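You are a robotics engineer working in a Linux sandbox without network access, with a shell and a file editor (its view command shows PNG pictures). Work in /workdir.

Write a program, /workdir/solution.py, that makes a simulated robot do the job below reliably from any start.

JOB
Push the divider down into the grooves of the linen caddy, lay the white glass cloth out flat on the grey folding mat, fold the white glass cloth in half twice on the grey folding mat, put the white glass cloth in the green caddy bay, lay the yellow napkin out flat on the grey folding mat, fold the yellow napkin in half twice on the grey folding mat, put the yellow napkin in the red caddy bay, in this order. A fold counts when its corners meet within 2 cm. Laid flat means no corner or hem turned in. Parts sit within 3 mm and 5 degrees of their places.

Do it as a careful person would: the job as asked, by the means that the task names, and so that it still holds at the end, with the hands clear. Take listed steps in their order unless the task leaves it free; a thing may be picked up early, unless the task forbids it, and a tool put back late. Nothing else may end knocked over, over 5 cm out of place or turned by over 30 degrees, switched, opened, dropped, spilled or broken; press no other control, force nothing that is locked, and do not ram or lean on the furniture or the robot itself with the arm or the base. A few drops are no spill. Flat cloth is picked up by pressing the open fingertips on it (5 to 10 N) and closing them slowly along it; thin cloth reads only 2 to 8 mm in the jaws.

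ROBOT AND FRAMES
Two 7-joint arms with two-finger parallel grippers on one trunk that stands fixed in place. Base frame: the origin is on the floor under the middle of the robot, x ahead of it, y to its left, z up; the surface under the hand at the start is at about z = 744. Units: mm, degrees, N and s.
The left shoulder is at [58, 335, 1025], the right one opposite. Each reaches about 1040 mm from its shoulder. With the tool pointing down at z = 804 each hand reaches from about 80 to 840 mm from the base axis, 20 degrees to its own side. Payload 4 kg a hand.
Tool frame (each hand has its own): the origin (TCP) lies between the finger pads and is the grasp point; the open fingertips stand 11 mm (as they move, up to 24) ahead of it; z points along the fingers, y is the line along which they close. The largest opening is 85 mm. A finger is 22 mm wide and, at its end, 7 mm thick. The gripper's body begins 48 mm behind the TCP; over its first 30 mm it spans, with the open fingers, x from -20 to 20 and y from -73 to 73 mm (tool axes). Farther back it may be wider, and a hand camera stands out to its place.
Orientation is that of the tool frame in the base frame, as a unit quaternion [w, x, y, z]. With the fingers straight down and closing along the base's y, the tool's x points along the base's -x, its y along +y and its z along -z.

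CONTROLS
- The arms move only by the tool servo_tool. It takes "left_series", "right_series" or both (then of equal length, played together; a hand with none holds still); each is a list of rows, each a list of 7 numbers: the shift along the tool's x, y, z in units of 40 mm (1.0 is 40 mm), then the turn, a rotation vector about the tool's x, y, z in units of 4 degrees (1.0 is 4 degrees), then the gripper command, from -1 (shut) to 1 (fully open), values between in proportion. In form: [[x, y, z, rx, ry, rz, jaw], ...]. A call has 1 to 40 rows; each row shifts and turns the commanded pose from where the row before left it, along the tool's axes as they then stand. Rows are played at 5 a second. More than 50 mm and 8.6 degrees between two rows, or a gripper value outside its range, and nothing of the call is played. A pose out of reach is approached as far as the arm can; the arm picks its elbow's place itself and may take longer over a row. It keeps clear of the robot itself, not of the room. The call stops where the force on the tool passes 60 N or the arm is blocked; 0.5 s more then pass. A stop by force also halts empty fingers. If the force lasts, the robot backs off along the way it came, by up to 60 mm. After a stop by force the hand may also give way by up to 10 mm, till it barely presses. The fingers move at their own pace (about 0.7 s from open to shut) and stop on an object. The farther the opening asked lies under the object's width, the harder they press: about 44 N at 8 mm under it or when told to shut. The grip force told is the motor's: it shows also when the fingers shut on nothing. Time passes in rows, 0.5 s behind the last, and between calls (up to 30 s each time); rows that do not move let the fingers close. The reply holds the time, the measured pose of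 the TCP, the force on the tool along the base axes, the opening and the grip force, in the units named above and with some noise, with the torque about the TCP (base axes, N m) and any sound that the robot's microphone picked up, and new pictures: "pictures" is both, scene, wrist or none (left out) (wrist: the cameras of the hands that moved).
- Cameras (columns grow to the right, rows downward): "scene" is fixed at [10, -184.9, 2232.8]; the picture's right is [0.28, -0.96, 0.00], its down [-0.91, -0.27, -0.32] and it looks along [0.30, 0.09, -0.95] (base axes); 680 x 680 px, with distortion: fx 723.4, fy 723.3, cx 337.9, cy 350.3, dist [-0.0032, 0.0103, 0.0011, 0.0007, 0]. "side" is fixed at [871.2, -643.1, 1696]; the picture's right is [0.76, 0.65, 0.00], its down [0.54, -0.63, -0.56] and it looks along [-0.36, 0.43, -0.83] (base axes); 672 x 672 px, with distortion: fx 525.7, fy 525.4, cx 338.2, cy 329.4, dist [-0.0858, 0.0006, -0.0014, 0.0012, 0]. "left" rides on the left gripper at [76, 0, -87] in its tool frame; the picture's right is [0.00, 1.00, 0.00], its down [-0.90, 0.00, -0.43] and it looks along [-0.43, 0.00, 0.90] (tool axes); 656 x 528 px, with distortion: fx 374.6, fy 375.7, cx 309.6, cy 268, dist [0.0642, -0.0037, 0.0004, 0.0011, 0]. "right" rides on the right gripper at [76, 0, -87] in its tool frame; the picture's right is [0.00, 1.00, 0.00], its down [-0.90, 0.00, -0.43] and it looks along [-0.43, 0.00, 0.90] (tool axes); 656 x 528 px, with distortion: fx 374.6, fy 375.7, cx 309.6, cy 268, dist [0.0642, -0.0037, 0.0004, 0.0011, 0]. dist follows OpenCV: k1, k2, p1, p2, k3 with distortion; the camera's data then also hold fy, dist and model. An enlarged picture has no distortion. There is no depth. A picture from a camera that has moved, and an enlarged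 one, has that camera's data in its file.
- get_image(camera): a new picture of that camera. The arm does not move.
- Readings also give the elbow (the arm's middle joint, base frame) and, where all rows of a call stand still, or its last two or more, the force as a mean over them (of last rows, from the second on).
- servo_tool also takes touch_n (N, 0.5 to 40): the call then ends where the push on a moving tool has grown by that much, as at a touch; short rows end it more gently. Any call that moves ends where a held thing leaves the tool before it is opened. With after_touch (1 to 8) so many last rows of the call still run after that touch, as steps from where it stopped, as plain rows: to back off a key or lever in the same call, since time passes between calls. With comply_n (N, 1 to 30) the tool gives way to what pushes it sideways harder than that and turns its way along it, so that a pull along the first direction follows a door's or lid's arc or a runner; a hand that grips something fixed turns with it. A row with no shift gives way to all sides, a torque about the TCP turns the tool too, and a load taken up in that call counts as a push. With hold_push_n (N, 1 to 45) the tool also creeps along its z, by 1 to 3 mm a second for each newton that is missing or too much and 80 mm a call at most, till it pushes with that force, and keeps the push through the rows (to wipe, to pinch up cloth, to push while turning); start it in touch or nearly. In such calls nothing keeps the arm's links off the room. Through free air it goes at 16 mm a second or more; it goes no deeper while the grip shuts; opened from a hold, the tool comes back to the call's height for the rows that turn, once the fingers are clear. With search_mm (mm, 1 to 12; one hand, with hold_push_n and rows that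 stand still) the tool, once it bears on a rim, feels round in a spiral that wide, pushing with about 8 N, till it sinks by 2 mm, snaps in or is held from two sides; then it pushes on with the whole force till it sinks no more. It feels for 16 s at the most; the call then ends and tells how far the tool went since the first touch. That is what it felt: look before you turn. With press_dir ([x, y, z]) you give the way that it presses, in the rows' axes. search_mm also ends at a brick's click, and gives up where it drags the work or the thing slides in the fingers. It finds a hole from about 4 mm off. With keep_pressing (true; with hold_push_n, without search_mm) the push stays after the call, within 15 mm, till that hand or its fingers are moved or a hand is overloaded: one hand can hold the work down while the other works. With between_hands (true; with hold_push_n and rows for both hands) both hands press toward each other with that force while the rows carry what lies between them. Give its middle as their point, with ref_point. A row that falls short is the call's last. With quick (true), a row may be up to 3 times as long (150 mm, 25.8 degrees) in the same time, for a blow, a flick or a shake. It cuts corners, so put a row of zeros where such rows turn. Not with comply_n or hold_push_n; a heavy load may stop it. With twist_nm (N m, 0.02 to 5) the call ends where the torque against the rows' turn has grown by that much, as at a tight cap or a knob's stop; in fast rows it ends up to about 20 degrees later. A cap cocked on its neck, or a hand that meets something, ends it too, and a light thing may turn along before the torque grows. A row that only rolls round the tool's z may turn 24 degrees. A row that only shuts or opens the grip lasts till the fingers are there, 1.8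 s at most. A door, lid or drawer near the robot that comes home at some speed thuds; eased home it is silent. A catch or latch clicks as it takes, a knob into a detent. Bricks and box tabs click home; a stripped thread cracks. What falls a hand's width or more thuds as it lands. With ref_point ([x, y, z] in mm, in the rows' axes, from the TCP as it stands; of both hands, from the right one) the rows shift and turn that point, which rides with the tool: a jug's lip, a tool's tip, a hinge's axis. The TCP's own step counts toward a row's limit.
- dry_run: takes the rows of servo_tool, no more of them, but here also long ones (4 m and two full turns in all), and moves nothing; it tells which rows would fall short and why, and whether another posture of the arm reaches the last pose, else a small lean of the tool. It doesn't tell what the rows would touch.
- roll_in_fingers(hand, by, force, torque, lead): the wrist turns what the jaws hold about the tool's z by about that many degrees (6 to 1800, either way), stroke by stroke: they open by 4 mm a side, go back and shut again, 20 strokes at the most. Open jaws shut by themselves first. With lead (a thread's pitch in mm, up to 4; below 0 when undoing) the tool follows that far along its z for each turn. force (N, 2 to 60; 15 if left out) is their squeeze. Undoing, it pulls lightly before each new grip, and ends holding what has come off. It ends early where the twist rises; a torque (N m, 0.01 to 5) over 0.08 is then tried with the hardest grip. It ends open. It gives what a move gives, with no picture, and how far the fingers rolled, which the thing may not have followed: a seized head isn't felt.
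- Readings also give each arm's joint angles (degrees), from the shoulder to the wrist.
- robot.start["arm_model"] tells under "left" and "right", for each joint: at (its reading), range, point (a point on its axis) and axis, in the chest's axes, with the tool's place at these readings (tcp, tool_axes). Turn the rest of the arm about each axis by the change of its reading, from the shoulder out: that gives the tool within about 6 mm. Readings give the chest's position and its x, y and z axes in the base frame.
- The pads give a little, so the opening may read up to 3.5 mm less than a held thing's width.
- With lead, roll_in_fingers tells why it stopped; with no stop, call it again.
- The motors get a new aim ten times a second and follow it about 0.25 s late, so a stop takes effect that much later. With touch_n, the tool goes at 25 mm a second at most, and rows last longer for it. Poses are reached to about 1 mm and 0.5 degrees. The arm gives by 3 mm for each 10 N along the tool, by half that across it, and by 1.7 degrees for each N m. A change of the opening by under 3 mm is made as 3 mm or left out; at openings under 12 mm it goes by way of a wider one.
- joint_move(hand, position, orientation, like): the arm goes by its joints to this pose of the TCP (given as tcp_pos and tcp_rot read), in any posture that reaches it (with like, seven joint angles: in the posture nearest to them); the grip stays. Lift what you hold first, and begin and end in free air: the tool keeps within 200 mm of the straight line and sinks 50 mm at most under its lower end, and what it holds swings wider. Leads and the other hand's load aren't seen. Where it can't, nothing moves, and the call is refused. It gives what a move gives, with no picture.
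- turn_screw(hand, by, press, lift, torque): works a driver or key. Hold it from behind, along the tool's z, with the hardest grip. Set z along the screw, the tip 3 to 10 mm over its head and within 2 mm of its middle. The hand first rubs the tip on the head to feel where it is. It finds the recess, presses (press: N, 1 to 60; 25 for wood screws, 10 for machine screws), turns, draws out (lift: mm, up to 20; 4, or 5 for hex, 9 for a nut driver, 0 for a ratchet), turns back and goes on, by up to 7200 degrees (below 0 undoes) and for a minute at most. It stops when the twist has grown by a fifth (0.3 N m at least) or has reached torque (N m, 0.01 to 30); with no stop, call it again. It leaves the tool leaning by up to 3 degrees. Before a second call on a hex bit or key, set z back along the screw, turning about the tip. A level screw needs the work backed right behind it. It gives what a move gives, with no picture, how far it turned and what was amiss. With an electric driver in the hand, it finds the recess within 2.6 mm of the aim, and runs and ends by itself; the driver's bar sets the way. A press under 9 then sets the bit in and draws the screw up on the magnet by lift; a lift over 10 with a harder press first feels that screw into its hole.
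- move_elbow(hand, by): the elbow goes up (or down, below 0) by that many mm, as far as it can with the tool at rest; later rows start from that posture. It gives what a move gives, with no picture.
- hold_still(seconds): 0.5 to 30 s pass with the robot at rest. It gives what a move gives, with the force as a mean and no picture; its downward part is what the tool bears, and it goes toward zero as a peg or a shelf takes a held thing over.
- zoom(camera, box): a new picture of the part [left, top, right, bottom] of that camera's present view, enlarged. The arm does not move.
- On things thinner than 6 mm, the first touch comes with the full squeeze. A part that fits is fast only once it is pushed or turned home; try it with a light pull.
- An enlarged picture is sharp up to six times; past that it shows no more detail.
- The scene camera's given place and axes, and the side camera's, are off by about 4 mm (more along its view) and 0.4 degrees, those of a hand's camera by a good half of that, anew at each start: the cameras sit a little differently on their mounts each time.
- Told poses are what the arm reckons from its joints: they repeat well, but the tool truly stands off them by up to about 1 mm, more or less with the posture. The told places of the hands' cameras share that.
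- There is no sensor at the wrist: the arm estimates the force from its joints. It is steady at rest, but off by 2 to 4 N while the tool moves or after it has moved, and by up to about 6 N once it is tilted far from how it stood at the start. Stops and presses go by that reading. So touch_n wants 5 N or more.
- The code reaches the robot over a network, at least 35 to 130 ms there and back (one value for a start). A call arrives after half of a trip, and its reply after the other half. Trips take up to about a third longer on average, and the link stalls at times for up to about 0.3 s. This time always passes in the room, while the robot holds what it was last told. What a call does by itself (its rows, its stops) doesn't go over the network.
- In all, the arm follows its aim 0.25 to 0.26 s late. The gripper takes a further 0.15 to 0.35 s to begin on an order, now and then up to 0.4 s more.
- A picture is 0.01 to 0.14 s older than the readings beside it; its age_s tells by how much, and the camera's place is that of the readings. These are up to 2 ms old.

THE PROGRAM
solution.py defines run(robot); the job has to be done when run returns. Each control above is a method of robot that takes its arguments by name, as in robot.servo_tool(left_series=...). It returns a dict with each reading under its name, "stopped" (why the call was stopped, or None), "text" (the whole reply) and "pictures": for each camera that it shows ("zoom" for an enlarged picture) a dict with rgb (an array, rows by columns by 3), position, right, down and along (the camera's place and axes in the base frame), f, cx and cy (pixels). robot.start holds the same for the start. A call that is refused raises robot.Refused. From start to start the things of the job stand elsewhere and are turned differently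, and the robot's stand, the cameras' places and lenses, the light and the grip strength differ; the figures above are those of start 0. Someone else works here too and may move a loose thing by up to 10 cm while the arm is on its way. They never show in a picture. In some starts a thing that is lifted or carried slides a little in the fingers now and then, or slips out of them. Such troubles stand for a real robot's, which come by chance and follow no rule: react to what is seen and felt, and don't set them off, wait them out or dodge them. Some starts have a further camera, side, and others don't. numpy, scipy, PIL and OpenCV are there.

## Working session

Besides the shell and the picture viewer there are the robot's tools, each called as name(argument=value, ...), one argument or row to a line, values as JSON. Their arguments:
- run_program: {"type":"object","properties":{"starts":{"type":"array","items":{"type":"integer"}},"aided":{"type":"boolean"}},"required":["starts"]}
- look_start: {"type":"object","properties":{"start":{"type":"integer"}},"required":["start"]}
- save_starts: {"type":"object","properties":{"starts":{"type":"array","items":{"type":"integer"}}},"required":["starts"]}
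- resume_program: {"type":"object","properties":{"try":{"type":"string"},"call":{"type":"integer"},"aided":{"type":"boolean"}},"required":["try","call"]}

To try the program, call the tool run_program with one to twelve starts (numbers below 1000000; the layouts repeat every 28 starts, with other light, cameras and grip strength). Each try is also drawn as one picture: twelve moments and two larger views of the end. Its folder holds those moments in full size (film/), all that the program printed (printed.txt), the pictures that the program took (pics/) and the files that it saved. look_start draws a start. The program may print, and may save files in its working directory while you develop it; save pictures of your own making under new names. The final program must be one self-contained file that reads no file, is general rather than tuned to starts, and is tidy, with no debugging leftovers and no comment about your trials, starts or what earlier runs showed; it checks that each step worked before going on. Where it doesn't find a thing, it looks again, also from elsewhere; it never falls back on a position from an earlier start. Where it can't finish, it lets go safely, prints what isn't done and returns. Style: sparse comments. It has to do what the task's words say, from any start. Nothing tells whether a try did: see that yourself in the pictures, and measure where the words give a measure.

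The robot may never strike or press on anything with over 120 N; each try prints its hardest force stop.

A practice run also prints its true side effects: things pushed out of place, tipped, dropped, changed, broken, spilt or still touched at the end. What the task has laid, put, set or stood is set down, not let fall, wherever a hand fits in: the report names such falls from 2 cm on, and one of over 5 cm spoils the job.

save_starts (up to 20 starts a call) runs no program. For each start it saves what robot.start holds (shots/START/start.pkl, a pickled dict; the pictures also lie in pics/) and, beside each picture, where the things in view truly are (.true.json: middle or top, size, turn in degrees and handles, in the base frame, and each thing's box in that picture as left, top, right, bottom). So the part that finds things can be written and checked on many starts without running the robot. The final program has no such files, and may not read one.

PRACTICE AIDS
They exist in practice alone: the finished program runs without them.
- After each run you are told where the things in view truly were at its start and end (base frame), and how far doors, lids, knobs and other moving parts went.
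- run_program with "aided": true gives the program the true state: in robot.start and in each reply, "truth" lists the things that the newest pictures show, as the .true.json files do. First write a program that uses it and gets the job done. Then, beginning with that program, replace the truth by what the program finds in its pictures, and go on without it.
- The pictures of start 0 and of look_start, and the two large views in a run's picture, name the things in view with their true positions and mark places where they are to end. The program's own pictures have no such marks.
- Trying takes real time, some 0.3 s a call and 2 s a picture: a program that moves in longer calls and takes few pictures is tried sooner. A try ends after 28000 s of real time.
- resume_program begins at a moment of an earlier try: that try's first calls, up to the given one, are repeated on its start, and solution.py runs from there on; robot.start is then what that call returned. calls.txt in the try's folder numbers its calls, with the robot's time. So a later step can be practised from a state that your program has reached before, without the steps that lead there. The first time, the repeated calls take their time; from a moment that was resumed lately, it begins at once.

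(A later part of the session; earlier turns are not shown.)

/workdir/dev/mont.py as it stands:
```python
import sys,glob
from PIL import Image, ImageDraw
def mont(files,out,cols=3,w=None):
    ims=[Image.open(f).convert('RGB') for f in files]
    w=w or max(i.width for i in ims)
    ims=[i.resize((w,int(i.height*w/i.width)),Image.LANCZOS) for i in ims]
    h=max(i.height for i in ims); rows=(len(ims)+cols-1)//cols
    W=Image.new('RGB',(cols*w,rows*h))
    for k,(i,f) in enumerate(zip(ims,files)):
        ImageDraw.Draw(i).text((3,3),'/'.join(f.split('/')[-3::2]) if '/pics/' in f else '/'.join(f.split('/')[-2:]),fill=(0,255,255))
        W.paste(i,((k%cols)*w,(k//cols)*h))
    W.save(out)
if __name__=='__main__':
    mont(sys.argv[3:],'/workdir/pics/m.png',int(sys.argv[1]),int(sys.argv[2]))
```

```bash
cd /workdir; cat dev/b17.py; echo ------------; cat dev/e20.py
```

```text
X = np.array([1., 0, 0]); Y = np.array([0, 1., 0])
def pinch(b, spec, z, w=44, F=8, k=0.0, yaws=None):
    # spec: hand -> (centre, dir); k=.5 keeps the finger on the +dir side in place
    goals = {}
    for h, (p, d) in spec.items():
        f = closing_along(d, (yaws or {}).get(h, 180))
        goals[h] = (at(p, z + TIP - (w / 85) ** 2.5 * 13), f, w)
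    b.travel({h: (g[0] + UP * 25, g[1], w) for h, g in goals.items()}, 830)
    b.move({h: (g[0] + UP * 2, g[1]) for h, g in goals.items()})
    err = [I(b.place(h) - goals[h][0]) for h in spec]
    b.follow({h: [b.pose(h)] * 4 for h in spec}, hold_push_n=F)
    ws = np.linspace(w, 13, max(2, round((w - 13) / 7.5)) + 1)[1:]
    rise = lambda x: UP * 13 * ((w / 85) ** 2.5 - (x / 85) ** 2.5)
    b.follow({h: [(b.place(h) + spec[h][1] * k * (w - x) + rise(x), b.frame(h), x) for x in ws] for h in spec}, hold_push_n=F)
    b.grip(spec, SHUT)
    log('  pinch', err if np.abs(err).max() > 4 else '', [(b.width(h), b.now[h + '_finger_force'], round(b.tip(h)[2])) for h in spec], thing(b, 'white')['top_z'])

def both(m, u, sep, lean, opening=SHUT):
    f = leaned(closing_along(u), -np.cross(u, UP), lean)
    return {h: (m + SIDE[h] * u * sep / 2 - TIP * f[:, 2], f, opening) for h in HANDS}
def play(b, seq, **kw): return b.follow({h: [s[h] for s in seq] for h in seq[0]}, **kw)
def sides(C): return [round(norm(C[i] - C[(i + 1) % 4])) for i in range(4)]

def lay(b, name, mat, L, W, how):
    for attempt in range(3):
        C = corners(b, name)
        spec = {}
        for h, c, o, f in (('left', C[0], C[1], C[3]), ('right', C[1], C[0], C[2])):
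            u, v = unit(flat(o - c)), unit(flat(f - c))
            spec[h] = (c + v * 14 + u * 27, u)
        pinch(b, spec, 743, k=.5)
        r = b.shift(HANDS, np.array([8, 0, 40.]), step=15)
        if min(b.width(h) for h in HANDS) > 1 and not r['stopped']: break
        b.shift(HANDS, np.array([-8, 0, -33.])); b.grip(HANDS, 40); b.shift(HANDS, UP * 40)
    else:
        return False
    sep = W - 2 * 49 + 14
    m0 = (b.tip('left') + b.tip('right')) / 2; u0 = unit(flat(b.tip('left') - b.tip('right'))); v0 = np.cross(u0, UP)
    top = 745 + L + 5
    xn = mat[0] - L / 2 + 10; xf = mat[0] + 160
    r = play(b, [both(at(m0 + v0 * 100, 745 + 190), u0, sep, 10), both(at(m0 + v0 * 150, top), u0, sep, 20), both(np.array([xf, mat[1], top]), Y, sep, 20)], step=30)
    r = play(b, [both(np.array([xf, mat[1], 745 + L - 35]), Y, sep, 20), both(np.array([xf - 70, mat[1], 745 + L - 75]), Y, sep, 15), both(np.array([xn + 30, mat[1], 745 + 25]), Y, sep, 5), both(np.array([xn, mat[1], 745 + 6]), Y, sep, 0)], step=20)
    if how == 0:
        b.move({h: (b.place(h) + SIDE[h] * Y * 25 + UP * 2, None, 50) for h in HANDS}, step=8)
        b.move({h: (b.place(h) + SIDE[h] * Y * 25 + UP * 25,) for h in HANDS})
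    else:
        b.shift(HANDS, -UP * 3)
        b.follow({h: [b.pose(h)] * 4 for h in HANDS}, hold_push_n=8)
        b.follow({h: [(b.place(h) + SIDE[h] * Y * x / 2, b.frame(h), x) for x in (14, 22, 30, 38, 46, 52, 52)] for h in HANDS}, hold_push_n=8)
        if how == 2: b.move({h: (b.place(h) + SIDE[h] * Y * 15,) for h in HANDS}, step=5, hold_push_n=8)
        b.shift(HANDS, UP * 35)
    C = corners(b, name)
    log('LAY', how, 'sides', sides(C), I(C[0] - mat), I(C[1] - mat), thing(b, name)['top_z'])
    return True

def look(b, mat):
    b.travel({'left': (np.array([mat[0] - 50, mat[1] + 330, 950]), upright(180)), 'right': (np.array([mat[0] - 30, mat[1], 1040]), leaned(upright(180), toward(180), 8), 85)})
    b.call('get_image', camera='right')


def pair(m, u, sep, splay=0, way=None, lean=0, opening=SHUT, twist=0):
    out = {}
    for h in HANDS:
        o = SIDE[h] * u
        f = leaned(upright(heading(o) + 180 + twist), o, splay)
        if lean: f = leaned(f, way, lean)
        out[h] = (m + o * sep / 2 - TIP * f[:, 2], f, opening)
    return out

def pinch2(b, m, u, sep, splay, w, F, twist=0):
    drop = lambda x: 13 * (x / 85) ** 2.5
    b.travel(pair(m + UP * 25, u, sep + 30, splay, opening=w, twist=twist), 830)
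    play(b, [pair(m + UP * 20, u, sep, splay, opening=w, twist=twist), pair(m + UP * (2 - drop(w)), u, sep, splay, opening=w, twist=twist)])
    b.follow({h: [b.pose(h)] * 4 for h in HANDS}, hold_push_n=F)
    ws = np.linspace(w, 13, max(2, round((w - 13) / 7.5)) + 1)[1:]
    b.follow({h: [(b.place(h) + UP * (drop(w) - drop(x)), b.frame(h), x) for x in ws] for h in HANDS}, hold_push_n=F)
    b.grip(HANDS, SHUT)
    log('  pinch', [(b.width(h), b.now[h + '_finger_force'], round(b.tip(h)[2])) for h in HANDS], thing(b, 'white')['top_z'])

def drape(b, m0, u0, sep, splay, hang, land, u, v, length, floor=745):
    r = play(b, [pair(at(m0, floor + hang + 25), u0, sep, splay)], step=20)
    r = play(b, [pair(at(land - v * 35, floor + hang + 30), u, sep, splay)], step=20, turn=4)
    state(b, 'white', ' hang'); log('   ', grips(b), r['stopped'])
    r = play(b, [pair(at(land + v * 25, floor + hang - 20), u, sep, splay), pair(at(land + v * (length - 45), floor + 28), u, sep, splay), pair(at(land + v * (length - 15), floor + 10), u, sep, splay)], step=15)
    state(b, 'white', ' down'); log('   ', grips(b), r['stopped'], [I(b.tip(h)) for h in HANDS])
    b.move({h: (b.place(h) + v * 15, None, 32) for h in HANDS}, step=5)
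    b.shift(HANDS, v * 30, step=10)
    b.shift(HANDS, UP * 50)

def outline(b, mat, z):
    view = View(b.now['pictures']['right']); G = grid(mat, (170, 210), z)
    im = view.sample(view.rgb, G).astype(np.float32)
    seen = ndimage.binary_erosion(im.sum(-1) > 0, iterations=4)
    L = np.log(cv2.GaussianBlur(im, (0, 0), 1.5) + 4); s = L[..., 0] - L[..., 2] + 0.12 * L[..., 1]
    lo, hi = np.percentile(s[seen], [12, 93])
    lab, n = ndimage.label(ndimage.binary_opening(seen & (s > (lo + hi) / 2), iterations=2))
    m = ndimage.binary_fill_holes(lab == 1 + np.argmax(np.bincount(lab.ravel())[1:]))
    return G[m]

def fold1(b, name, mat, L, W, w, phi, z=746):
    C = corners(b, name); u = unit(flat(C[3] - C[2]))
    P = dict(left=C[3] + unit(flat(C[0] - C[3])) * (L / 2 - 3) - u * 19, right=C[2] + unit(flat(C[1] - C[2])) * L / 2 + u * 19)
    m = at((P['left'] + P['right']) / 2, z); u = unit(flat(P['left'] - P['right'])); sep = norm(flat(P['left'] - P['right']))
    pinch2(b, m, u, sep, 0, w, 8)
    u1 = toward(90 + phi); v = np.cross(u1, UP)
    drape(b, m, u, sep, 0, L / 2 - w / 2, mat - X * 15 - v * 88, u1, v, L / 2 + 10)
    C = corners(b, name)
    log('FOLD1', w, 'gaps', I(C[3] - C[0]), I(C[2] - C[1]), 'sides', sides(C), thing(b, name)['top_z'], thing(b, name)['lies_open'])

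def spread(b, name, tag):
    C = corners(b, name); t = thing(b, name)
    log(tag, 'spread', round(max(norm(p - q) for p in C for q in C)), I(C - C.mean(0)), 'at', I(C.mean(0)), t['top_z'], t['lies_open'])

def edge_grip(b, h, edge, out, inside=30, outside=8, roll=0, F=8, z=745, keep=1.0):
    # rear finger presses `inside` mm in, front finger slides on the mat
    w = inside + outside
    f = leaned(closing_along(out), out, roll); y = f[:, 1] * np.sign(f[:, 1] @ out)
    drop = lambda x: TIP - 13 * (x / 85) ** 2.5
    mid = at(edge + out * (outside - inside) / 2, z + 3 + w / 2 * abs(math.sin(math.radians(roll))))
    p = mid - drop(w) * f[:, 2]
    b.travel({h: (p + UP * 30, f, w)}, 830); b.move({h: (p + UP * 2,)})
    b.follow({h: [b.pose(h)] * 4}, hold_push_n=F)
    ws = np.linspace(w, 13, max(2, round((w - 13) / 6)) + 1)[1:]
    p = b.place(h); s = math.sin(math.radians(roll))
    b.follow({h: [(p - flat(y) * (w - x) * (keep - .5) - UP * (w - x) / 2 * s - (drop(x) - drop(w)) * f[:, 2], f, x) for x in ws]}, hold_push_n=F)
    b.grip([h], SHUT)
    log('  grip', grips(b)[1], I(b.tip(h)), I(b.force(h)))


def ahead(x): return TIP - 13 * (x / 85) ** 2.5
def pinch_any(b, spec, F, pics=None):
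    # spec: hand -> (start centre of tips, end centre, frame, opening)
    def pose(h, t, up=0, base=None):
        p, q, f, w = spec[h]; x = w + (13 - w) * t
        return (p + (q - p) * (w - x) / w - ahead(x) * f[:, 2] + UP * up + (0 if base is None else base[h]), f, x)
    mid = sum(s[0] for s in spec.values()) / len(spec)
    b.travel({h: (pose(h, 0, 28)[0] + unit(flat(spec[h][0] - mid)) * 15,) + pose(h, 0)[1:] for h in spec}, 830)
    b.follow({h: [pose(h, 0, 22), pose(h, 0, 3)] for h in spec}, **({'pictures': 'wrist'} if pics else {}))
    log('  err', [I(b.place(h) - pose(h, 0, 3)[0]) for h in spec])
    b.follow({h: [b.pose(h)] * 4 for h in spec}, hold_push_n=F)
    base = {h: b.place(h) - pose(h, 0)[0] for h in spec}
    b.follow({h: [pose(h, t, 0, base) for t in np.linspace(0, 1, 6)[1:]] for h in spec}, hold_push_n=F)
    b.grip(spec, SHUT)
    log('  pinch', [(b.width(h), b.now[h + '_finger_force'], round(b.tip(h)[2])) for h in spec], thing(b, 'white')['top_z'])

def mask_points(view, G):
    im = view.sample(view.rgb, G).astype(np.float32)
    L = np.log(cv2.GaussianBlur(im, (0, 0), 1.0) + 4); return L[..., 0] - L[..., 2] + 0.12 * L[..., 1], L[..., 1]

def report(b, name, tag, v):
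    C = corners(b, name); u = np.cross(UP, v); G = (C - C.mean(0)) @ np.array([-v, -u]).T
    log(tag, 'a', I(G[:, 0]), 'b', I(G[:, 1]), 'spread', round(max(norm(p - q) for p in C for q in C)), thing(b, name)['top_z'], thing(b, name)['lies_open'])


------------

def edge_seen(b, E, u, v):
    ts = np.arange(-14, 26, .5); G = E + u * ts[:, None, None] + v * np.arange(-12, 12, .5)[None, :, None]
    g = mask_points(View(b.now['pictures']['right']), G)[1].mean(1); e = ts[np.argmax(np.diff(g))]
    return e

def report2(b, name, tag, out, u):
    C = corners(b, name); G = (C - C.mean(0)) @ np.array([-out, -u]).T
    log(tag, 'a', I(G[:, 0]), 'b', I(G[:, 1]), 'spread', round(max(norm(p - q) for p in C for q in C)), I(C[:, 2]), thing(b, name)['top_z'], thing(b, name)['lies_open'])

def fold2(b, name, mat, W, over, soff, shift, mode, w=46, F=8, sinset=16):
    C = corners(b, name); v = unit(flat(C[1] + C[2] - C[0] - C[3])); u = np.cross(UP, v)
    Q = outline(b, mat, 746); c = at(C.mean(0), 746)
    t = (Q[abs((Q - c) @ v) < 25] - c) @ u; lo, hi = np.percentile(t, 0.3), t.max()
    shift = (C[2] + C[3] - C[0] - C[1]) @ v / 4
    eo = ((C[2] + C[3]) / 2 - c) @ v - shift
    E = c + u * lo + v * eo
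    fr = upright(heading(-u) + 180); fl = leaned(upright(heading(u) + 180), u, 4 if sinset < 30 else 8)
    b.travel({'right': (E + UP * 18 - ahead(w) * fr[:, 2], fr, w)}, 830); b.call('get_image', camera='right')
    e = edge_seen(b, E, u, v); log('  edge corr', e, 'width', round(hi - lo)); E = E + u * e
    S = c + u * (hi + e - sinset) + v * soff
    p = E + u * (over - 11)
    pinch_any(b, {'left': (S + UP * 2, S + UP * 2, fl, w), 'right': (p, p, fr, w)}, F)
    P = {h: at(b.tip(h), 745) for h in HANDS}; R = {h: b.frame(h) for h in HANDS}
    def go(points, **kw):
        def pose(h, s, z, lean=0):
            f = leaned(R[h], v, lean if h == 'right' else 0); return (P[h] + v * s + UP * z - TIP * f[:, 2], f, SHUT)
        r = b.follow({h: [pose(h, *q) for q in points] for h in HANDS}, **kw)
        if r['stopped']: log('STOP', r['stopped'])
    hang = W / 2 - w / 2; lean = 45 if mode == 'lean' else 0
    go([(0, 25), (0, hang + 40), (-170, hang + 40)], step=20); log('  hang', I(corners(b, name)[:, 2]), grips(b))
    go([(-110, hang - 20), (10, 28, lean), (40, 10, lean)], step=15); report2(b, name, '  down', v, u)
    b.grip(HANDS, 26)
    if mode == 'sweep': b.shift(HANDS, v * 22, step=6); report2(b, name, '  swept', v, u)
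    b.move({h: (b.place(h) + u * SIDE[h] * 25 + UP * 10,) for h in HANDS}, step=10); b.shift(HANDS, UP * 50)
    report2(b, name, 'FOLD2 sinset %d soff %d shift %.1f' % (sinset, soff, shift), v, u)
    return v, u

def carry(b, name, mat, out, u, inside, roll, bay, lean, H=62):
    B = np.array(thing(b, bay)['top']); d = toward(thing(b, 'linen')['yaw']); d = d * np.sign(d @ out)
    Q = outline(b, mat, 755); c = Q.mean(0)
    front = Q[(Q - c) @ out > 45]; t = (front - c) @ u
    mid = c + u * (t.min() + t.max()) / 2
    edge = mid + out * ((Q[abs((Q - mid) @ u) < 11] - mid) @ out).max()
    f0 = closing_along(out)
    b.move({'right': (at(edge, 900), f0), 'left': aim(b, 'left', at(edge, 780) + out * 100, toward(100), 400, 45)})
    w = inside + 8; f = leaned(f0, out, roll)
    pinch_any(b, {'right': (at(edge, 747) - out * (inside - w / 2) + UP * w / 2 * math.sin(math.radians(roll)), at(edge, 747) - out * inside, f, w)}, 8)
    report2(b, name, '  gripped', out, u)
    t0 = flat(b.tip('right')); t1 = flat(B) - d * 150; L = norm(t1 - t0)
    def over(p, way, z, a): g = leaned(closing_along(way), way, a); return {'right': (at(p, z) - TIP * g[:, 2], g, SHUT)}
    seq = []
    for s in np.linspace(0, 1, 11)[1:]:
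        p = (2*s**3-3*s*s+1) * t0 + (s**3-2*s*s+s) * L * out + (3*s*s-2*s**3) * t1 + (s**3-s*s) * L * d
        dp = (6*s*s-6*s) * t0 + (3*s*s-4*s+1) * L * out + (6*s-6*s*s) * t1 + (3*s*s-2*s) * L * d
        way = unit(unit(dp) + out * (1 - s) + d * s)
        seq.append(over(p, way, 755 + (H - 10) * s, lean * min(1, 3 * s)))
    play(b, seq, step=15); u1 = np.cross(UP, d); report2(b, name, '  drag', d, u1); b.call('get_image', camera='left')
    r = play(b, [over(B - d * 30, d, 745 + H, lean), over(B + d * 55, d, 790, 0), over(B + d * 70, d, 762, 0)], step=15)
    report2(b, name, '  in', d, u1); log('   ', grips(b)[1], r['stopped'])
    b.move({'right': (b.place('right') + d * 4 + UP * 2, None, 26)}, step=3)
    b.shift(['right'], UP * 60)
    report2(b, name, 'END %s %d %d lean %d' % (bay, inside, roll, lean), d, u1)
    b.move({'right': (at(B - X * 60, 960), upright(180), 85)}, pictures='wrist')


def gaps(b, name, tag):
    C = corners(b, name); v = unit(flat(C[1] + C[2] - C[0] - C[3])); u = np.cross(UP, v); M = np.array([u, v]).T
    log(tag, 'L', I((C[3] - C[0]) @ M), 'R', I((C[2] - C[1]) @ M), I(C[2]), I(C[3]), thing(b, name)['top_z'])

def slide(b, moves, F=8):
    b.travel({h: (at(p, 775 + TIP), closing_along(d), SHUT) for h, (p, d) in moves.items()}, 810)
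    b.move({h: (at(p, 750 + TIP),) for h, (p, d) in moves.items()})
    b.follow({h: [b.pose(h)] * 4 for h in moves}, hold_push_n=F)
    b.move({h: (b.place(h) + d,) for h, (p, d) in moves.items()}, step=4, hold_push_n=F); b.shift(moves, UP * 30)

def run(robot):
    b = Arms(robot); k = startno() // 28 % 6
    mat = np.array(thing(b, 'mat')['top'])
    b.unwind()
    fold1(b, 'white', mat, 280, 360, 46, 14, 742)
    gaps(b, 'white', 'before')
    C = corners(b, 'white'); v = unit(flat(C[1] + C[2] - C[0] - C[3])); u = np.cross(UP, v)
    s = [10, 14][k % 2]
    slide(b, {'right': (C[1] + u * 95 - v * 25, u * s)})
    gaps(b, 'white', 'after %d' % s)
    look(b, mat)
    out, u = fold2(b, 'white', mat, 360, 7.5, 1, 2, 'plain', sinset=[16, 30, 42][k // 2])
    look(b, mat)
    carry(b, 'white', mat, out, u, [22, 28][k % 2], 5, ['green', 'red'][k % 2], 0)
```

```bash
cd /workdir; cat dev/k1.py; echo -------; cat dev/e18.py; cat dev/truth.py dev/pm.py; nproc; free -g
```

```text
def two(m, U, sep, z, sl, sr):
    u = toward(U); out = {}
    for h, s in (('left', sl), ('right', sr)):
        o = SIDE[h] * u; f = leaned(upright(heading(o) + 180), o, s); out[h] = (at(m + o * sep / 2, z) - TIP * f[:, 2], f, SHUT)
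    return out
def check(b, goal, tag, first=False):
    r = b.travel(goal, 900) if first else b.move(goal, step=40, turn=7)
    e = max(norm(b.place(h) - goal[h][0]) for h in HANDS); a = max(angle_between(b.frame(h), goal[h][1]) for h in HANDS)
    log(tag, 'err', round(e), round(a), 'L', I(b.now['left_joint angles']), 'R', I(b.now['right_joint angles']), (r['stopped'] or '')[:60])
def run(robot):
    b = Arms(robot); mat = np.array(thing(b, 'mat')['top']); b.unwind()
    check(b, two(mat + X * -20 + Y * 20, 35, 110, 800, 8, 0), 'N pinch 35', True)
    m = mat + X * 40 + Y * 130
    for U in (35, 90, 140, 150, 160, 170): check(b, two(m, U, 110, 940, 8, 0), 'N hang %d' % U)
    for U in (160, 150): check(b, two(mat + Y * -40, U, 110, 800, 8, 0), 'N end %d' % U)
    for U in (150, 140, 130): check(b, two(mat + X * -20, U, 110, 800, 0, 8), 'S pinch %d' % U)
    m = mat + X * -90 + Y * 150
    for U in (130, 70, 20, 10, 0): check(b, two(m, U, 110, 940, 0, 8), 'S hang %d' % U)
    check(b, two(mat + X * -60 + Y * -20, 10, 110, 800, 0, 8), 'S end 10')
X = np.array([1., 0, 0]); Y = np.array([0, 1., 0])
-------

def edge_seen(b, E, u, v):
    ts = np.arange(-14, 26, .5); G = E + u * ts[:, None, None] + v * np.arange(-12, 12, .5)[None, :, None]
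    g = mask_points(View(b.now['pictures']['right']), G)[1].mean(1); e = ts[np.argmax(np.diff(g))]
    return e

def fold2(b, name, mat, W, over, soff, shift, w=46, F=8, sinset=16):
    C = corners(b, name); v = unit(flat(C[1] + C[2] - C[0] - C[3])); u = np.cross(UP, v)
    Q = outline(b, mat, 746); c = at(C.mean(0), 746)
    t = (Q[abs((Q - c) @ v) < 25] - c) @ u; lo, hi = np.percentile(t, 0.3), t.max()
    eo = ((C[2] + C[3]) / 2 - c) @ v - shift
    E = c + u * lo + v * eo
    fr = upright(heading(-u) + 180); fl = leaned(upright(heading(u) + 180), u, 4)
    b.travel({'right': (E + UP * 18 - ahead(w) * fr[:, 2], fr, w)}, 830); b.call('get_image', camera='right')
    e = edge_seen(b, E, u, v); log('  edge corr', e, 'width', round(hi - lo)); E = E + u * e
    S = c + u * (hi + e - sinset) + v * soff
    p = E + u * (over - 11)
    pinch_any(b, {'left': (S + UP * 2, S + UP * 2, fl, w), 'right': (p, p, fr, w)}, F)
    P = {h: at(b.place(h), 745 - TIP * b.frame(h)[2, 2]) for h in HANDS}; R = {h: b.frame(h) for h in HANDS}
    def go(points, **kw):
        r = b.follow({h: [(P[h] - v * s + UP * z, R[h], SHUT) for s, z in points] for h in HANDS}, **kw)
        if r['stopped']: log('STOP', r['stopped'])
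    hang = W / 2 - w / 2
    go([(0, 25), (0, hang + 40), (-30, hang + 40)], step=20); log('  hang', I(corners(b, name)[:, 2]), grips(b)); peek(b, c + UP * 100, 140)
    go([(30, hang - 20), (150, 28), (180, 10)], step=15); report(b, name, '  down', v)
    b.grip(HANDS, 26); b.move({h: (b.place(h) + u * SIDE[h] * 25 + UP * 10,) for h in HANDS}, step=10); b.shift(HANDS, UP * 50)
    report2(b, name, 'FOLD2 over %d soff %d shift %d' % (over, soff, shift), -v, u)
    return -v, u

def report2(b, name, tag, out, u):
    C = corners(b, name); G = (C - C.mean(0)) @ np.array([-out, -u]).T
    log(tag, 'a', I(G[:, 0]), 'b', I(G[:, 1]), 'spread', round(max(norm(p - q) for p in C for q in C)), I(C[:, 2]), thing(b, name)['top_z'], thing(b, name)['lies_open'])

def carry(b, name, mat, out, u, inside, roll, turn):
    B = np.array(thing(b, 'green')['top']); d = toward(thing(b, 'linen')['yaw']); d = d * np.sign(d @ out) * (-1 if turn else 1)
    Q = outline(b, mat, 752); c = Q.mean(0)
    front = Q[(Q - c) @ out > 45]; t = (front - c) @ u
    mid = c + u * (t.min() + t.max()) / 2
    edge = mid + out * ((Q[abs((Q - mid) @ u) < 11] - mid) @ out).max()
    def fr(way): return upright(heading(way) + 90 + (0 if not turn else 0))
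    f0 = upright((heading(out) - 90) % 360 if turn else heading(out) + 90)
    if turn: f0 = upright(heading(out) + 90)
    b.move({'right': (at(edge, 900), f0), 'left': aim(b, 'left', at(edge, 820), toward(60), 340, 30)})
    w = inside + 8; f = leaned(f0, out, roll)
    pinch_any(b, {'right': (at(edge, 747) - out * (inside - w / 2) + UP * w / 2 * math.sin(math.radians(roll)), at(edge, 747) - out * inside, f, w)}, 8)
    report2(b, name, '  gripped', out, u)
    t0 = b.tip('right')
    def over(p, yaw): g = upright(yaw); return {'right': (p - TIP * g[:, 2], g, SHUT)}
    y0 = heading(out) + 90; y1 = y0 + (heading(d) - heading(out) + 180) % 360 - 180
    if turn and y1 > y0: y1 -= 360
    play(b, [over(at(t0 - out * 10, 745 + 80), y0), over(at(t0 - out * 70, 745 + 170), y0), over(at(t0 - out * 90, 745 + 230), y0)], step=20); report2(b, name, '  hang', out, u); b.call('get_image', camera='left')
    r = play(b, [over(at(B - d * 92, 745 + 245), y1)], step=20)
    r = play(b, [over(at(B - d * 88, 745 + 175), y1), over(at(B - d * 55, 745 + 140), y1), over(at(B + d * 55, 785), y1), over(at(B + d * 72, 762), y1)], step=15)
    u1 = np.cross(d, UP) * np.sign(np.cross(out, UP) @ u)
    report2(b, name, '  in', d, u1); log('   ', grips(b)[1], r['stopped'])
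    b.move({'right': (b.place('right') + d * 4 + UP * 2, None, 26)}, step=3)
    b.shift(['right'], UP * 60)
    report2(b, name, 'END %d %d' % (inside, roll), d, u1)
    b.move({'right': (at(B - X * 20, 960), upright(180), 85)}, pictures='wrist')

def run(robot):
    b = Arms(robot); k = startno() // 28 % 6
    mat = np.array(thing(b, 'mat')['top'])
    b.unwind()
    fold1(b, 'white', mat, 280, 360, 46, 18, 742)
    look(b, mat)
    out, u = fold2(b, 'white', mat, 360, 7.5, [-3, 2, 7][k // 2], [0, 4][k % 2])
    look(b, mat)
    carry(b, 'white', mat, out, u, [30, 42][k % 2], [8, 3][k % 2], False)
import json,glob,pickle
def truth(s):
    T={}
    for f in glob.glob(f'/workdir/shots/{s}/pics/*.true.json'):
        for t in json.load(open(f))['things']: T[t['name']]=t
    return T
def start(s): return pickle.load(open(f'/workdir/shots/{s}/start.pkl','rb'))
# pm.py RUN COLS WIDTH start:idx,idx ... (idx into the sorted list of non-initial pictures)
import sys,glob
sys.path.insert(0,'/workdir/dev')
from mont import mont
run,cols,w=sys.argv[1],int(sys.argv[2]),int(sys.argv[3]); files=[]
for a in sys.argv[4:]:
    s,ix=a.split(':')
    fs=[f for f in sorted(glob.glob(f'/workdir/runs/{run}_start{s}/pics/*.png')) if '/000_' not in f]
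    files+=[fs[int(i)] for i in ix.split(',') if -len(fs)<=int(i)<len(fs)] if ix else fs
mont(files,'/workdir/pics/m.png',cols,w)
2
               total        used        free      shared  buff/cache   available
Mem:               3           0           3           0           0           3
Swap:              0           0           0
```

```bash
cd /workdir; ls runs | tail -20; for d in runs/023_* runs/025_*; do echo $d; cat $d/log.txt; done
```

```text
023_start67
023_start95
024_start11
024_start123
024_start151
024_start39
024_start67
024_start95
025_start11
025_start123
025_start151
025_start39
025_start67
025_start95
026_start1
026_start13
026_start14
026_start18
026_start8
026_start9
runs/023_start11
[67]   pinch [(2.7, 10.0, 742), (2.7, 11.5, 741)] 758.0
[100]  hang [[293, 42, 772], [400, -303, 772], [411, -309, 773], [305, 36, 774]] 910.0 0.11 t 40.3
[100]     [(2.7, 10.1), (2.4, 11.5)] None
[118]  down [[343, 60, 745], [454, -284, 747], [461, -292, 745], [351, 51, 745]] 771.0 0.5 t 44.4
[118]     [(2.7, 9.9), (2.7, 11.1)] None [[464, 74, 755], [565, -233, 755]]
[129] FOLD1 46 gaps [8, -8, 0] [7, -8, -2] sides [361, 11, 361, 11] 758.0 0.54
[144]   edge corr 5.0 width 145
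[150]   err [[1, 0, 0], [0, 0, 0]]
[196]   pinch [(4.3, 7.4, 746), (2.7, 4.5, 746)] 782.0
[213]   hang [775, 778, 770, 774] [(3.5, 4.1), (2.7, 3.5)]
[239]   down a [4, -4, -3, 3] b [5, 2, -3, -5] spread 11 775.0 0.25
[252] FOLD2 over 7 soff -3 shift 0 a [-3, 3, 4, -3] b [6, 2, -3, -5] spread 11 [745, 748, 747, 746] 775.0 0.26
[270]   err [[1, 0, 0]]
[294]   pinch [(5.9, 16.6, 746)] 779.0
[294]   gripped a [-2, 0, 3, -1] b [5, 3, -1, -7] spread 11 [745, 749, 748, 746] 779.0 0.25
[318]   hang a [-11, 11, 8, -9] b [15, -1, -11, -3] spread 33 [812, 813, 807, 807] 989.0 0.08
[383]   in a [-27, 9, 9, 9] b [19, -10, -8, -1] spread 46 [748, 750, 749, 748] 789.0 0.25
[383]     (4.1, 27.2) None
[389] END 30 8 a [-27, 9, 10, 8] b [19, -10, -8, -1] spread 46 [748, 750, 748, 748] 786.0 0.27
runs/023_start123
[67]   pinch [(2.8, 8.4, 742), (2.8, 12.0, 742)] 758.0
[100]  hang [[274, 38, 774], [403, -299, 768], [410, -306, 769], [296, 34, 774]] 908.0 0.11 t 38.7
[100]     [(2.8, 8.9), (2.4, 11.7)] None
[116]  down [[343, 60, 745], [454, -284, 747], [462, -291, 745], [353, 51, 745]] 772.0 0.5 t 42.9
[116]     [(2.8, 8.7), (2.8, 11.8)] None [[464, 74, 754], [565, -233, 756]]
[128] FOLD1 46 gaps [10, -8, 0] [7, -7, -2] sides [361, 10, 359, 13] 760.0 0.54
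[143]   edge corr -2.0 width 143
[148]   err [[1, 0, 1], [0, 1, -1]]
[183]   pinch [(8.0, 26.1, 747), (2.8, 2.9, 746)] 785.0
[200]   hang [776, 779, 771, 775] [(3.2, 27.2), (2.0, 26.8)]
[227]   down a [1, -1, -4, 3] b [14, -8, -7, 1] spread 23 792.0 0.24
[239] FOLD2 over 7 soff 7 shift 0 a [-2, 1, 4, -3] b [14, -7, -7, 0] spread 21 [745, 749, 746, 746] 791.0 0.26
[255]   err [[0, 0, 0]]
[279]   pinch [(10.8, 27.0, 746)] 790.0
[279]   gripped a [0, -2, 4, -2] b [12, -4, -7, -1] spread 19 [745, 749, 746, 746] 790.0 0.24
[297]   hang a [-15, 5, 24, -15] b [51, 54, -56, -49] spread 138 [797, 826, 746, 745] 988.0 0.11
[341]   in a [19, -6, 34, -47] b [20, 61, -69, -11] spread 137 [748, 748, 760, 748] 820.0 0.24
[341]     (10.0, 26.9) None
[347] END 30 8 a [19, -5, 34, -48] b [20, 62, -70, -11] spread 138 [748, 748, 759, 748] 816.0 0.26
runs/023_start151
[63]   pinch [(3.2, 5.6, 742), (2.7, 10.9, 742)] 758.0
[95]  hang [[282, 37, 769], [401, -304, 770], [413, -308, 771], [298, 30, 770]] 909.0 0.1 t 39.4
[95]     [(2.7, 4.5), (2.4, 10.7)] None
[111]  down [[343, 60, 745], [453, -284, 747], [461, -290, 745], [354, 50, 745]] 771.0 0.49 t 43.4
[111]     [(2.7, 4.6), (2.7, 10.7)] None [[465, 75, 755], [565, -234, 755]]
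[124] FOLD1 46 gaps [9, -11, 0] [7, -6, -2] sides [361, 9, 355, 14] 760.0 0.54
[139]   edge corr 0.0 width 144
[144]   err [[-1, 0, 0], [1, 0, 0]]
[179]   pinch [(4.1, 6.0, 746), (4.1, 5.9, 746)] 768.0
[195]   hang [781, 778, 772, 793] [(2.4, 2.5), (2.7, 2.3)]
[219]   down a [8, -12, -13, 17] b [9, 0, 2, -11] spread 32 772.0 0.27
[231] FOLD2 over 7 soff 7 shift 4 a [-8, 12, 12, -17] b [9, 0, 1, -10] spread 31 [745, 747, 745, 747] 769.0 0.28
[247]   err [[0, 1, 0]]
[269]   pinch [(4.1, 21.4, 747)] 778.0
[269]   gripped a [-7, 10, 14, -16] b [9, 0, 2, -10] spread 32 [745, 747, 745, 747] 778.0 0.25
[287]   hang a [-1, 4, -4, 1] b [12, 2, -11, -3] spread 28 [823, 824, 807, 833] 999.0 0.06
[340]   in a [-18, 7, 21, -11] b [17, 2, -7, -12] spread 45 [748, 750, 748, 748] 790.0 0.27
[340]     (3.6, 22.6) None
[349] END 42 3 a [-17, 7, 21, -10] b [17, 2, -7, -11] spread 45 [748, 750, 748, 748] 777.0 0.3
runs/023_start39
[66]   pinch [(3.0, 4.6, 741), (3.0, 3.9, 742)] 758.0
[97]  hang [[290, 41, 769], [398, -304, 771], [409, -310, 771], [303, 35, 770]] 909.0 0.11 t 40.0
[97]     [(2.7, 2.7), (2.7, 3.7)] None
[114]  down [[343, 61, 745], [452, -283, 747], [459, -291, 745], [352, 53, 745]] 770.0 0.5 t 44.0
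[114]     [(2.7, 2.9), (2.7, 3.5)] None [[464, 74, 756], [565, -233, 754]]
[127] FOLD1 46 gaps [9, -9, 0] [7, -8, -2] sides [362, 11, 360, 13] 759.0 0.54
[142]   edge corr -3.5 width 144
[148]   err [[0, -1, 0], [0, 0, -1]]
[190]   pinch [(8.4, 19.6, 746), (4.9, 2.7, 746)] 774.0
[208]   hang [774, 780, 769, 775] [(2.3, 6.5), (1.9, 22.1)]
[233]   down a [4, -6, -6, 7] b [8, 0, -2, -5] spread 16 775.0 0.25
[245] FOLD2 over 7 soff -3 shift 4 a [-5, 6, 7, -8] b [9, -1, -3, -4] spread 17 [745, 750, 749, 747] 775.0 0.26
[258]   err [[0, -1, -1]]
[282]   pinch [(9.1, 20.0, 748)] 786.0
[282]   gripped a [-2, 3, 5, -6] b [8, -2, 0, -6] spread 15 [745, 755, 751, 747] 786.0 0.23
[301]   hang a [2, 12, 27, -40] b [51, 15, -66, 0] spread 132 [801, 805, 745, 745] 988.0 0.11
[351]   in a [7, 7, 30, -43] b [28, 3, -6, -25] spread 75 [748, 751, 748, 749] 807.0 0.22
[351]     (2.3, 4.5) None
[360] END 42 3 a [8, 6, 30, -44] b [29, 3, -6, -26] spread 77 [748, 750, 748, 749] 807.0 0.24
runs/023_start67
[63]   pinch [(2.5, 31.5, 742), (2.8, 9.1, 742)] 758.0
[97]  hang [[276, 37, 772], [404, -300, 768], [414, -305, 770], [299, 32, 772]] 907.0 0.11 t 39.2
[97]     [(2.5, 32.2), (2.8, 9.3)] None
[114]  down [[343, 60, 745], [453, -283, 747], [462, -289, 745], [354, 51, 745]] 771.0 0.49 t 43.2
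[114]     [(2.5, 31.5), (2.8, 9.5)] None [[465, 74, 755], [565, -234, 755]]
[126] FOLD1 46 gaps [6, -13, 0] [8, -7, -2] sides [362, 11, 356, 14] 760.0 0.54
[142]   edge corr -5.0 width 144
[147]   err [[1, -1, 1], [0, 0, 0]]
[188]   pinch [(7.1, 19.1, 746), (2.5, 9.2, 746)] 781.0
[206]   hang [774, 788, 771, 775] [(2.8, 3.7), (2.5, 8.3)]
[232]   down a [24, -8, -14, -3] b [8, 4, 1, -14] spread 38 779.0 0.26
[243] FOLD2 over 7 soff 2 shift 0 a [-24, 7, 15, 2] b [8, 4, 1, -14] spread 39 [745, 747, 745, 745] 778.0 0.27
[263]   err [[0, 0, 1]]
[304]   pinch [(4.7, 6.7, 746)] 773.0
[304]   gripped a [-22, 3, 16, 4] b [8, 6, 1, -15] spread 38 [745, 748, 745, 745] 773.0 0.27
[323]   hang a [-14, 2, 15, -3] b [43, 43, -8, -78] spread 135 [800, 804, 745, 745] 984.0 0.11
[374]   in a [4, 18, 7, -29] b [45, 57, -9, -92] spread 156 [748, 749, 748, 747] 806.0 0.26
[374]     (1.9, 31.4) None
[379] END 30 8 a [4, 18, 7, -29] b [45, 57, -9, -92] spread 156 [748, 749, 748, 747] 806.0 0.27
runs/023_start95
[64]   pinch [(2.9, 11.5, 741), (2.9, 7.4, 742)] 758.0
[96]  hang [[294, 43, 771], [399, -302, 769], [413, -308, 769], [307, 37, 772]] 907.0 0.11 t 39.4
[96]     [(2.9, 11.9), (2.9, 6.7)] None
[113]  down [[343, 61, 745], [453, -284, 746], [460, -292, 745], [353, 53, 745]] 771.0 0.51 t 43.4
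[113]     [(2.9, 11.9), (2.9, 6.9)] None [[465, 73, 754], [564, -232, 755]]
[124] FOLD1 46 gaps [9, -8, 0] [7, -8, -2] sides [361, 11, 361, 12] 759.0 0.54
[139]   edge corr -5.5 width 144
[145]   err [[0, 0, 0], [0, 0, 0]]
[189]   pinch [(6.7, 21.2, 746), (2.4, 15.7, 745)] 779.0
[213]   hang [775, 780, 771, 775] [(2.4, 6.7), (2.4, 15.6)]
[241]   down a [0, -6, 1, 4] b [3, -2, -1, -1] spread 11 779.0 0.24
[254] FOLD2 over 7 soff 2 shift 4 a [1, 3, 0, -3] b [2, -1, -1, -1] spread 7 [745, 750, 748, 746] 785.0 0.25
[269]   err [[0, 0, 0]]
[294]   pinch [(2.4, 35.9, 747)] 784.0
[294]   gripped a [5, -5, 0, 0] b [0, 2, 0, -2] spread 11 [745, 750, 748, 747] 784.0 0.21
[312]   hang a [-55, 44, 21, -10] b [60, 19, -65, -14] spread 148 [806, 845, 793, 768] 999.0 0.13
[364]   in a [-2, -18, 16, 4] b [70, 46, -91, -25] spread 162 [748, 750, 748, 748] 790.0 0.27
[364]     (2.4, 36.1) None
[375] END 42 3 a [-4, -17, 19, 2] b [71, 46, -93, -24] spread 165 [748, 750, 748, 748] 795.0 0.3
runs/025_start11
[54]   pinch [(2.7, 10.0, 742), (2.7, 11.5, 741)] 758.0
[79]  hang [[299, 54, 772], [383, -297, 769], [391, -305, 769], [318, 48, 774]] 907.0 0.11 t 40.1
[79]     [(2.7, 10.1), (2.7, 11.5)] None
[94]  down [[353, 68, 745], [440, -283, 746], [447, -291, 745], [363, 59, 745]] 771.0 0.51 t 44.1
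[94]     [(2.7, 10.7), (2.7, 11.7)] None [[476, 73, 755], [554, -239, 755]]
[102] FOLD1 46 gaps [8, -10, 0] [7, -9, -1] sides [361, 11, 360, 13] 759.0 0.54
[102] before L [5, 12] R [5, 10] [449, -291, 745] [364, 59, 745] 759.0
[116] after 10 L [7, 9] R [-4, 8] [449, -291, 745] [364, 59, 745] 760.0
[128]   edge corr 4.5 width 145
[133]   err [[0, 1, 0], [0, 1, 1]]
[157]   pinch [(4.1, 26.9, 747), (1.9, 27.2, 745)] 783.0
[186]   hang [775, 779, 771, 776] [(3.5, 26.4), (1.9, 26.9)]
[217]   down a [14, -13, -1, 1] b [-4, 5, 7, -8] spread 28 [745, 745, 746, 748] 776.0 0.26
[226] FOLD2 sinset 16 soff 1 shift 4.3 a [13, -13, -2, 2] b [-3, 5, 6, -9] spread 28 [745, 745, 746, 748] 772.0 0.26
[241]   err [[0, 0, -1]]
[263]   pinch [(3.2, 27.0, 748)] 778.0
[263]   gripped a [10, -12, 0, 2] b [0, 4, 5, -10] spread 22 [747, 745, 747, 748] 778.0 0.24
[285]   drag a [7, -8, 1, 0] b [-2, 8, 6, -13] spread 22 [748, 745, 747, 748] 828.0 0.21
[306]   in a [9, -8, -2, 0] b [-2, 8, 8, -13] spread 23 [750, 748, 750, 751] 789.0 0.25
[306]     (3.2, 27.0) None
[313] END green 22 5 lean 0 a [9, -8, -2, 0] b [-2, 8, 8, -13] spread 23 [750, 748, 750, 751] 784.0 0.26
runs/025_start123
[46]   pinch [(2.8, 6.7, 742), (2.8, 11.5, 742)] 758.0
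[72]  hang [[293, 53, 772], [386, -296, 768], [397, -301, 768], [311, 47, 773]] 907.0 0.09 t 38.5
[72]     [(2.8, 7.1), (2.4, 11.3)] None
[86]  down [[354, 68, 745], [440, -283, 747], [446, -291, 745], [364, 59, 745]] 770.0 0.51 t 42.5
[86]     [(2.8, 6.9), (2.8, 11.4)] None [[476, 73, 754], [555, -240, 754]]
[97] FOLD1 46 gaps [9, -8, 0] [5, -8, -2] sides [362, 10, 361, 12] 759.0 0.54
[97] before L [7, 10] R [3, 9] [449, -292, 745] [365, 59, 745] 759.0
[110] after 10 L [8, 7] R [-6, 7] [449, -292, 745] [366, 59, 745] 760.0
[123]   edge corr -2.5 width 144
[126]   err [[0, 0, 1], [0, 0, 0]]
[159]   pinch [(3.2, 9.8, 748), (2.4, 11.0, 746)] 780.0
[177]   hang [775, 776, 771, 775] [(2.4, 6.9), (2.4, 10.9)]
[194]   down a [9, -9, -4, 5] b [5, -9, 3, 1] spread 23 [749, 745, 746, 748] 790.0 0.23
[206] FOLD2 sinset 42 soff 1 shift 3.5 a [4, -5, -2, 3] b [9, -12, 1, 2] spread 23 [749, 745, 746, 748] 787.0 0.25
[220]   err [[0, 0, -1]]
[247]   pinch [(4.4, 3.5, 747)] 785.0
[247]   gripped a [2, -5, -1, 4] b [10, -12, 1, 1] spread 23 [748, 745, 746, 748] 785.0 0.24
[265]   drag a [1, -7, 0, 6] b [11, -9, 1, -2] spread 22 [748, 745, 746, 748] 817.0 0.23
[285]   in a [-6, -4, 3, 8] b [15, -12, -1, -2] spread 27 [750, 748, 750, 751] 782.0 0.26
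[285]     (2.0, 27.3) None
[290] END green 22 5 lean 0 a [-6, -5, 3, 7] b [15, -12, -1, -2] spread 27 [749, 748, 750, 751] 781.0 0.28
runs/025_start151
[47]   pinch [(3.2, 4.1, 742), (2.7, 9.9, 742)] 758.0
[75]  hang [[289, 50, 770], [388, -297, 769], [398, -303, 770], [313, 43, 769]] 908.0 0.1 t 39.5
[75]     [(2.7, 3.3), (2.7, 9.9)] None
[92]  down [[353, 68, 745], [440, -282, 747], [447, -288, 745], [362, 56, 745]] 771.0 0.49 t 43.5
[92]     [(2.7, 4.3), (2.7, 9.8)] None [[476, 75, 755], [555, -240, 755]]
[103] FOLD1 46 gaps [7, -11, 0] [6, -5, -2] sides [362, 8, 356, 13] 760.0 0.53
[103] before L [4, 12] R [5, 6] [452, -289, 745] [365, 56, 745] 760.0
[117] after 14 L [6, 8] R [-9, 3] [452, -289, 745] [365, 56, 745] 759.0
[129]   edge corr 0.5 width 145
[133]   err [[0, 0, 0], [0, 0, -1]]
[161]   pinch [(2.7, 5.4, 747), (2.7, 5.0, 745)] 778.0
[178]   hang [778, 778, 774, 776] [(2.4, 4.2), (2.7, 4.8)]
[197]   down a [8, -16, 4, 4] b [0, -3, 6, -2] spread 25 [747, 745, 745, 747] 781.0 0.25
[208] FOLD2 sinset 42 soff 1 shift 2.7 a [7, -15, 4, 4] b [0, -3, 6, -3] spread 23 [747, 745, 745, 747] 778.0 0.27
[223]   err [[0, 0, 0]]
[258]   pinch [(6.5, 10.8, 746)] 775.0
[258]   gripped a [4, -14, 6, 5] b [2, -4, 5, -4] spread 22 [747, 745, 745, 747] 775.0 0.26
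[274]   drag a [-5, -12, 7, 9] b [2, -3, 5, -5] spread 21 [749, 745, 745, 748] 816.0 0.24
[291]   in a [-8, -11, 9, 10] b [10, 1, 0, -11] spread 28 [749, 748, 749, 751] 775.0 0.27
[291]     (2.0, 21.7) None
[297] END red 28 5 lean 0 a [-8, -12, 10, 10] b [10, 1, 0, -11] spread 28 [749, 748, 749, 751] 772.0 0.28
runs/025_start39
[50]   pinch [(3.0, 4.7, 741), (3.0, 3.4, 742)] 758.0
[78]  hang [[299, 54, 770], [396, -294, 769], [405, -300, 771], [316, 47, 772]] 908.0 0.09 t 39.9
[78]     [(2.7, 4.0), (2.7, 2.8)] None
[92]  down [[353, 69, 745], [440, -282, 747], [445, -290, 745], [363, 60, 745]] 769.0 0.5 t 43.9
[92]     [(2.7, 3.9), (2.7, 3.3)] None [[476, 74, 755], [555, -240, 754]]
[103] FOLD1 46 gaps [8, -9, 0] [6, -8, -2] sides [361, 10, 360, 12] 759.0 0.54
[103] before L [6, 11] R [4, 9] [447, -289, 745] [367, 62, 745] 759.0
[117] after 14 L [8, 6] R [-9, 5] [447, -289, 745] [367, 62, 745] 761.0
[130]   edge corr -4.0 width 145
[136]   err [[1, 1, 0], [1, 0, 0]]
[175]   pinch [(6.5, 14.6, 746), (4.6, 2.0, 746)] 777.0
[181] STOP stopped in row 3 (right hand): the held thing left the tool; the commanded pose is now the measured one
[181]   hang [746, 747, 745, 745] [(2.3, 4.5), (0.0, 18.7)]
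[202]   down a [56, -64, -79, 87] b [-6, 18, 20, -32] spread 175 [745, 747, 745, 755] 791.0 0.2
[214] FOLD2 sinset 16 soff 1 shift 2.7 a [58, -63, -79, 85] b [-7, 15, 18, -26] spread 170 [745, 747, 745, 745] 791.0 0.21
[230]   err [[-1, 0, 0]]
[248]   pinch [(2.3, 22.3, 747)] 788.0
[248]   gripped a [54, -62, -78, 86] b [-7, 13, 16, -22] spread 168 [745, 747, 745, 748] 788.0 0.2
[265]   drag a [-17, -18, 21, 15] b [-5, 12, 11, -18] spread 45 [748, 745, 745, 747] 818.0 0.24
[280]   in a [-18, 6, 7, 6] b [1, 11, 6, -18] spread 44 [752, 762, 788, 781] 790.0 0.26
[280]     (2.3, 22.5) None
[285] END red 28 5 lean 0 a [-18, 6, 7, 5] b [1, 11, 6, -18] spread 44 [752, 762, 788, 781] 790.0 0.27
runs/025_start67
[49]   pinch [(2.8, 10.6, 742), (3.7, 3.9, 742)] 758.0
[79]  hang [[293, 54, 771], [392, -294, 770], [401, -300, 771], [316, 47, 771]] 908.0 0.09 t 39.7
[79]     [(2.8, 10.9), (2.5, 32.2)] None
[93]  down [[354, 69, 745], [440, -282, 746], [451, -289, 745], [363, 57, 745]] 772.0 0.48 t 43.7
[93]     [(2.8, 10.2), (2.5, 32.3)] None [[476, 75, 755], [555, -240, 756]]
[104] FOLD1 46 gaps [0, -15, 0] [10, -12, -1] sides [362, 16, 361, 15] 761.0 0.54
[104] before L [-3, 15] R [7, 14] [454, -284, 745] [375, 68, 745] 761.0
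[117] after 10 L [-3, 12] R [-1, 11] [454, -284, 745] [375, 68, 745] 760.0
[129]   edge corr -4.5 width 144
[133]   err [[0, 1, 1], [1, 1, 0]]
[164]   pinch [(4.0, 5.2, 747), (3.7, 5.7, 746)] 777.0
[182]   hang [773, 788, 773, 777] [(1.9, 32.1), (2.8, 3.3)]
[200]   down a [12, -21, 4, 6] b [-1, 0, -5, 6] spread 34 [746, 745, 745, 746] 775.0 0.27
[213] FOLD2 sinset 30 soff 1 shift 5.7 a [11, -21, 4, 6] b [-3, 1, -3, 5] spread 32 [746, 745, 745, 747] 786.0 0.27
[227]   err [[0, 0, 0]]
[250]   pinch [(3.1, 31.9, 747)] 787.0
[250]   gripped a [10, -21, 5, 6] b [-3, 1, -3, 5] spread 32 [747, 745, 745, 747] 787.0 0.25
[271]   drag a [9, -19, 3, 7] b [-3, 5, -5, 2] spread 29 [747, 745, 745, 746] 833.0 0.23
[292]   in a [7, -17, 4, 7] b [4, -1, -7, 3] spread 25 [751, 748, 748, 749] 794.0 0.26
[292]     (2.8, 31.3) None
[299] END green 22 5 lean 0 a [7, -17, 4, 6] b [4, -1, -6, 3] spread 25 [751, 748, 748, 749] 793.0 0.28
runs/025_start95
[47]   pinch [(2.9, 9.4, 741), (2.4, 13.4, 742)] 758.0
[75]  hang [[290, 52, 771], [388, -295, 767], [400, -300, 768], [313, 44, 771]] 906.0 0.1 t 39.6
[75]     [(2.9, 9.1), (2.4, 13.7)] None
[90]  down [[354, 69, 745], [440, -282, 747], [446, -288, 745], [364, 58, 745]] 770.0 0.49 t 43.6
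[90]     [(2.9, 9.0), (2.4, 13.5)] None [[476, 74, 755], [555, -240, 754]]
[101] FOLD1 46 gaps [9, -10, 0] [5, -6, -2] sides [361, 8, 356, 13] 759.0 0.53
[101] before L [6, 12] R [3, 7] [449, -288, 745] [368, 59, 745] 759.0
[116] after 14 L [8, 8] R [-10, 4] [449, -288, 745] [368, 59, 745] 759.0
[128]   edge corr -5.5 width 144
[132]   err [[1, 0, 0], [0, 0, -1]]
[163]   pinch [(3.1, 8.5, 747), (2.4, 9.6, 745)] 772.0
[181]   hang [775, 783, 774, 773] [(2.4, 6.0), (2.4, 9.1)]
[198]   down a [13, -18, -2, 8] b [27, -28, -11, 12] spread 63 [745, 745, 745, 745] 775.0 0.28
[211] FOLD2 sinset 30 soff 1 shift 3.0 a [7, -15, -1, 8] b [21, -26, -9, 14] spread 52 [745, 745, 745, 745] 782.0 0.28
[226]   err [[0, -1, 0]]
[263]   pinch [(6.0, 11.4, 746)] 782.0
[263]   gripped a [8, -16, -1, 8] b [22, -26, -9, 13] spread 53 [745, 745, 745, 745] 782.0 0.27
[282]   drag a [0, -8, 4, 4] b [24, -29, -8, 13] spread 53 [745, 745, 745, 745] 827.0 0.24
[300]   in a [5, -13, 3, 6] b [23, -26, -9, 12] spread 52 [748, 748, 748, 748] 790.0 0.26
[300]     (2.9, 35.2) None
[309] END red 28 5 lean 0 a [5, -13, 3, 5] b [23, -26, -9, 12] spread 52 [748, 748, 748, 748] 780.0 0.28
```

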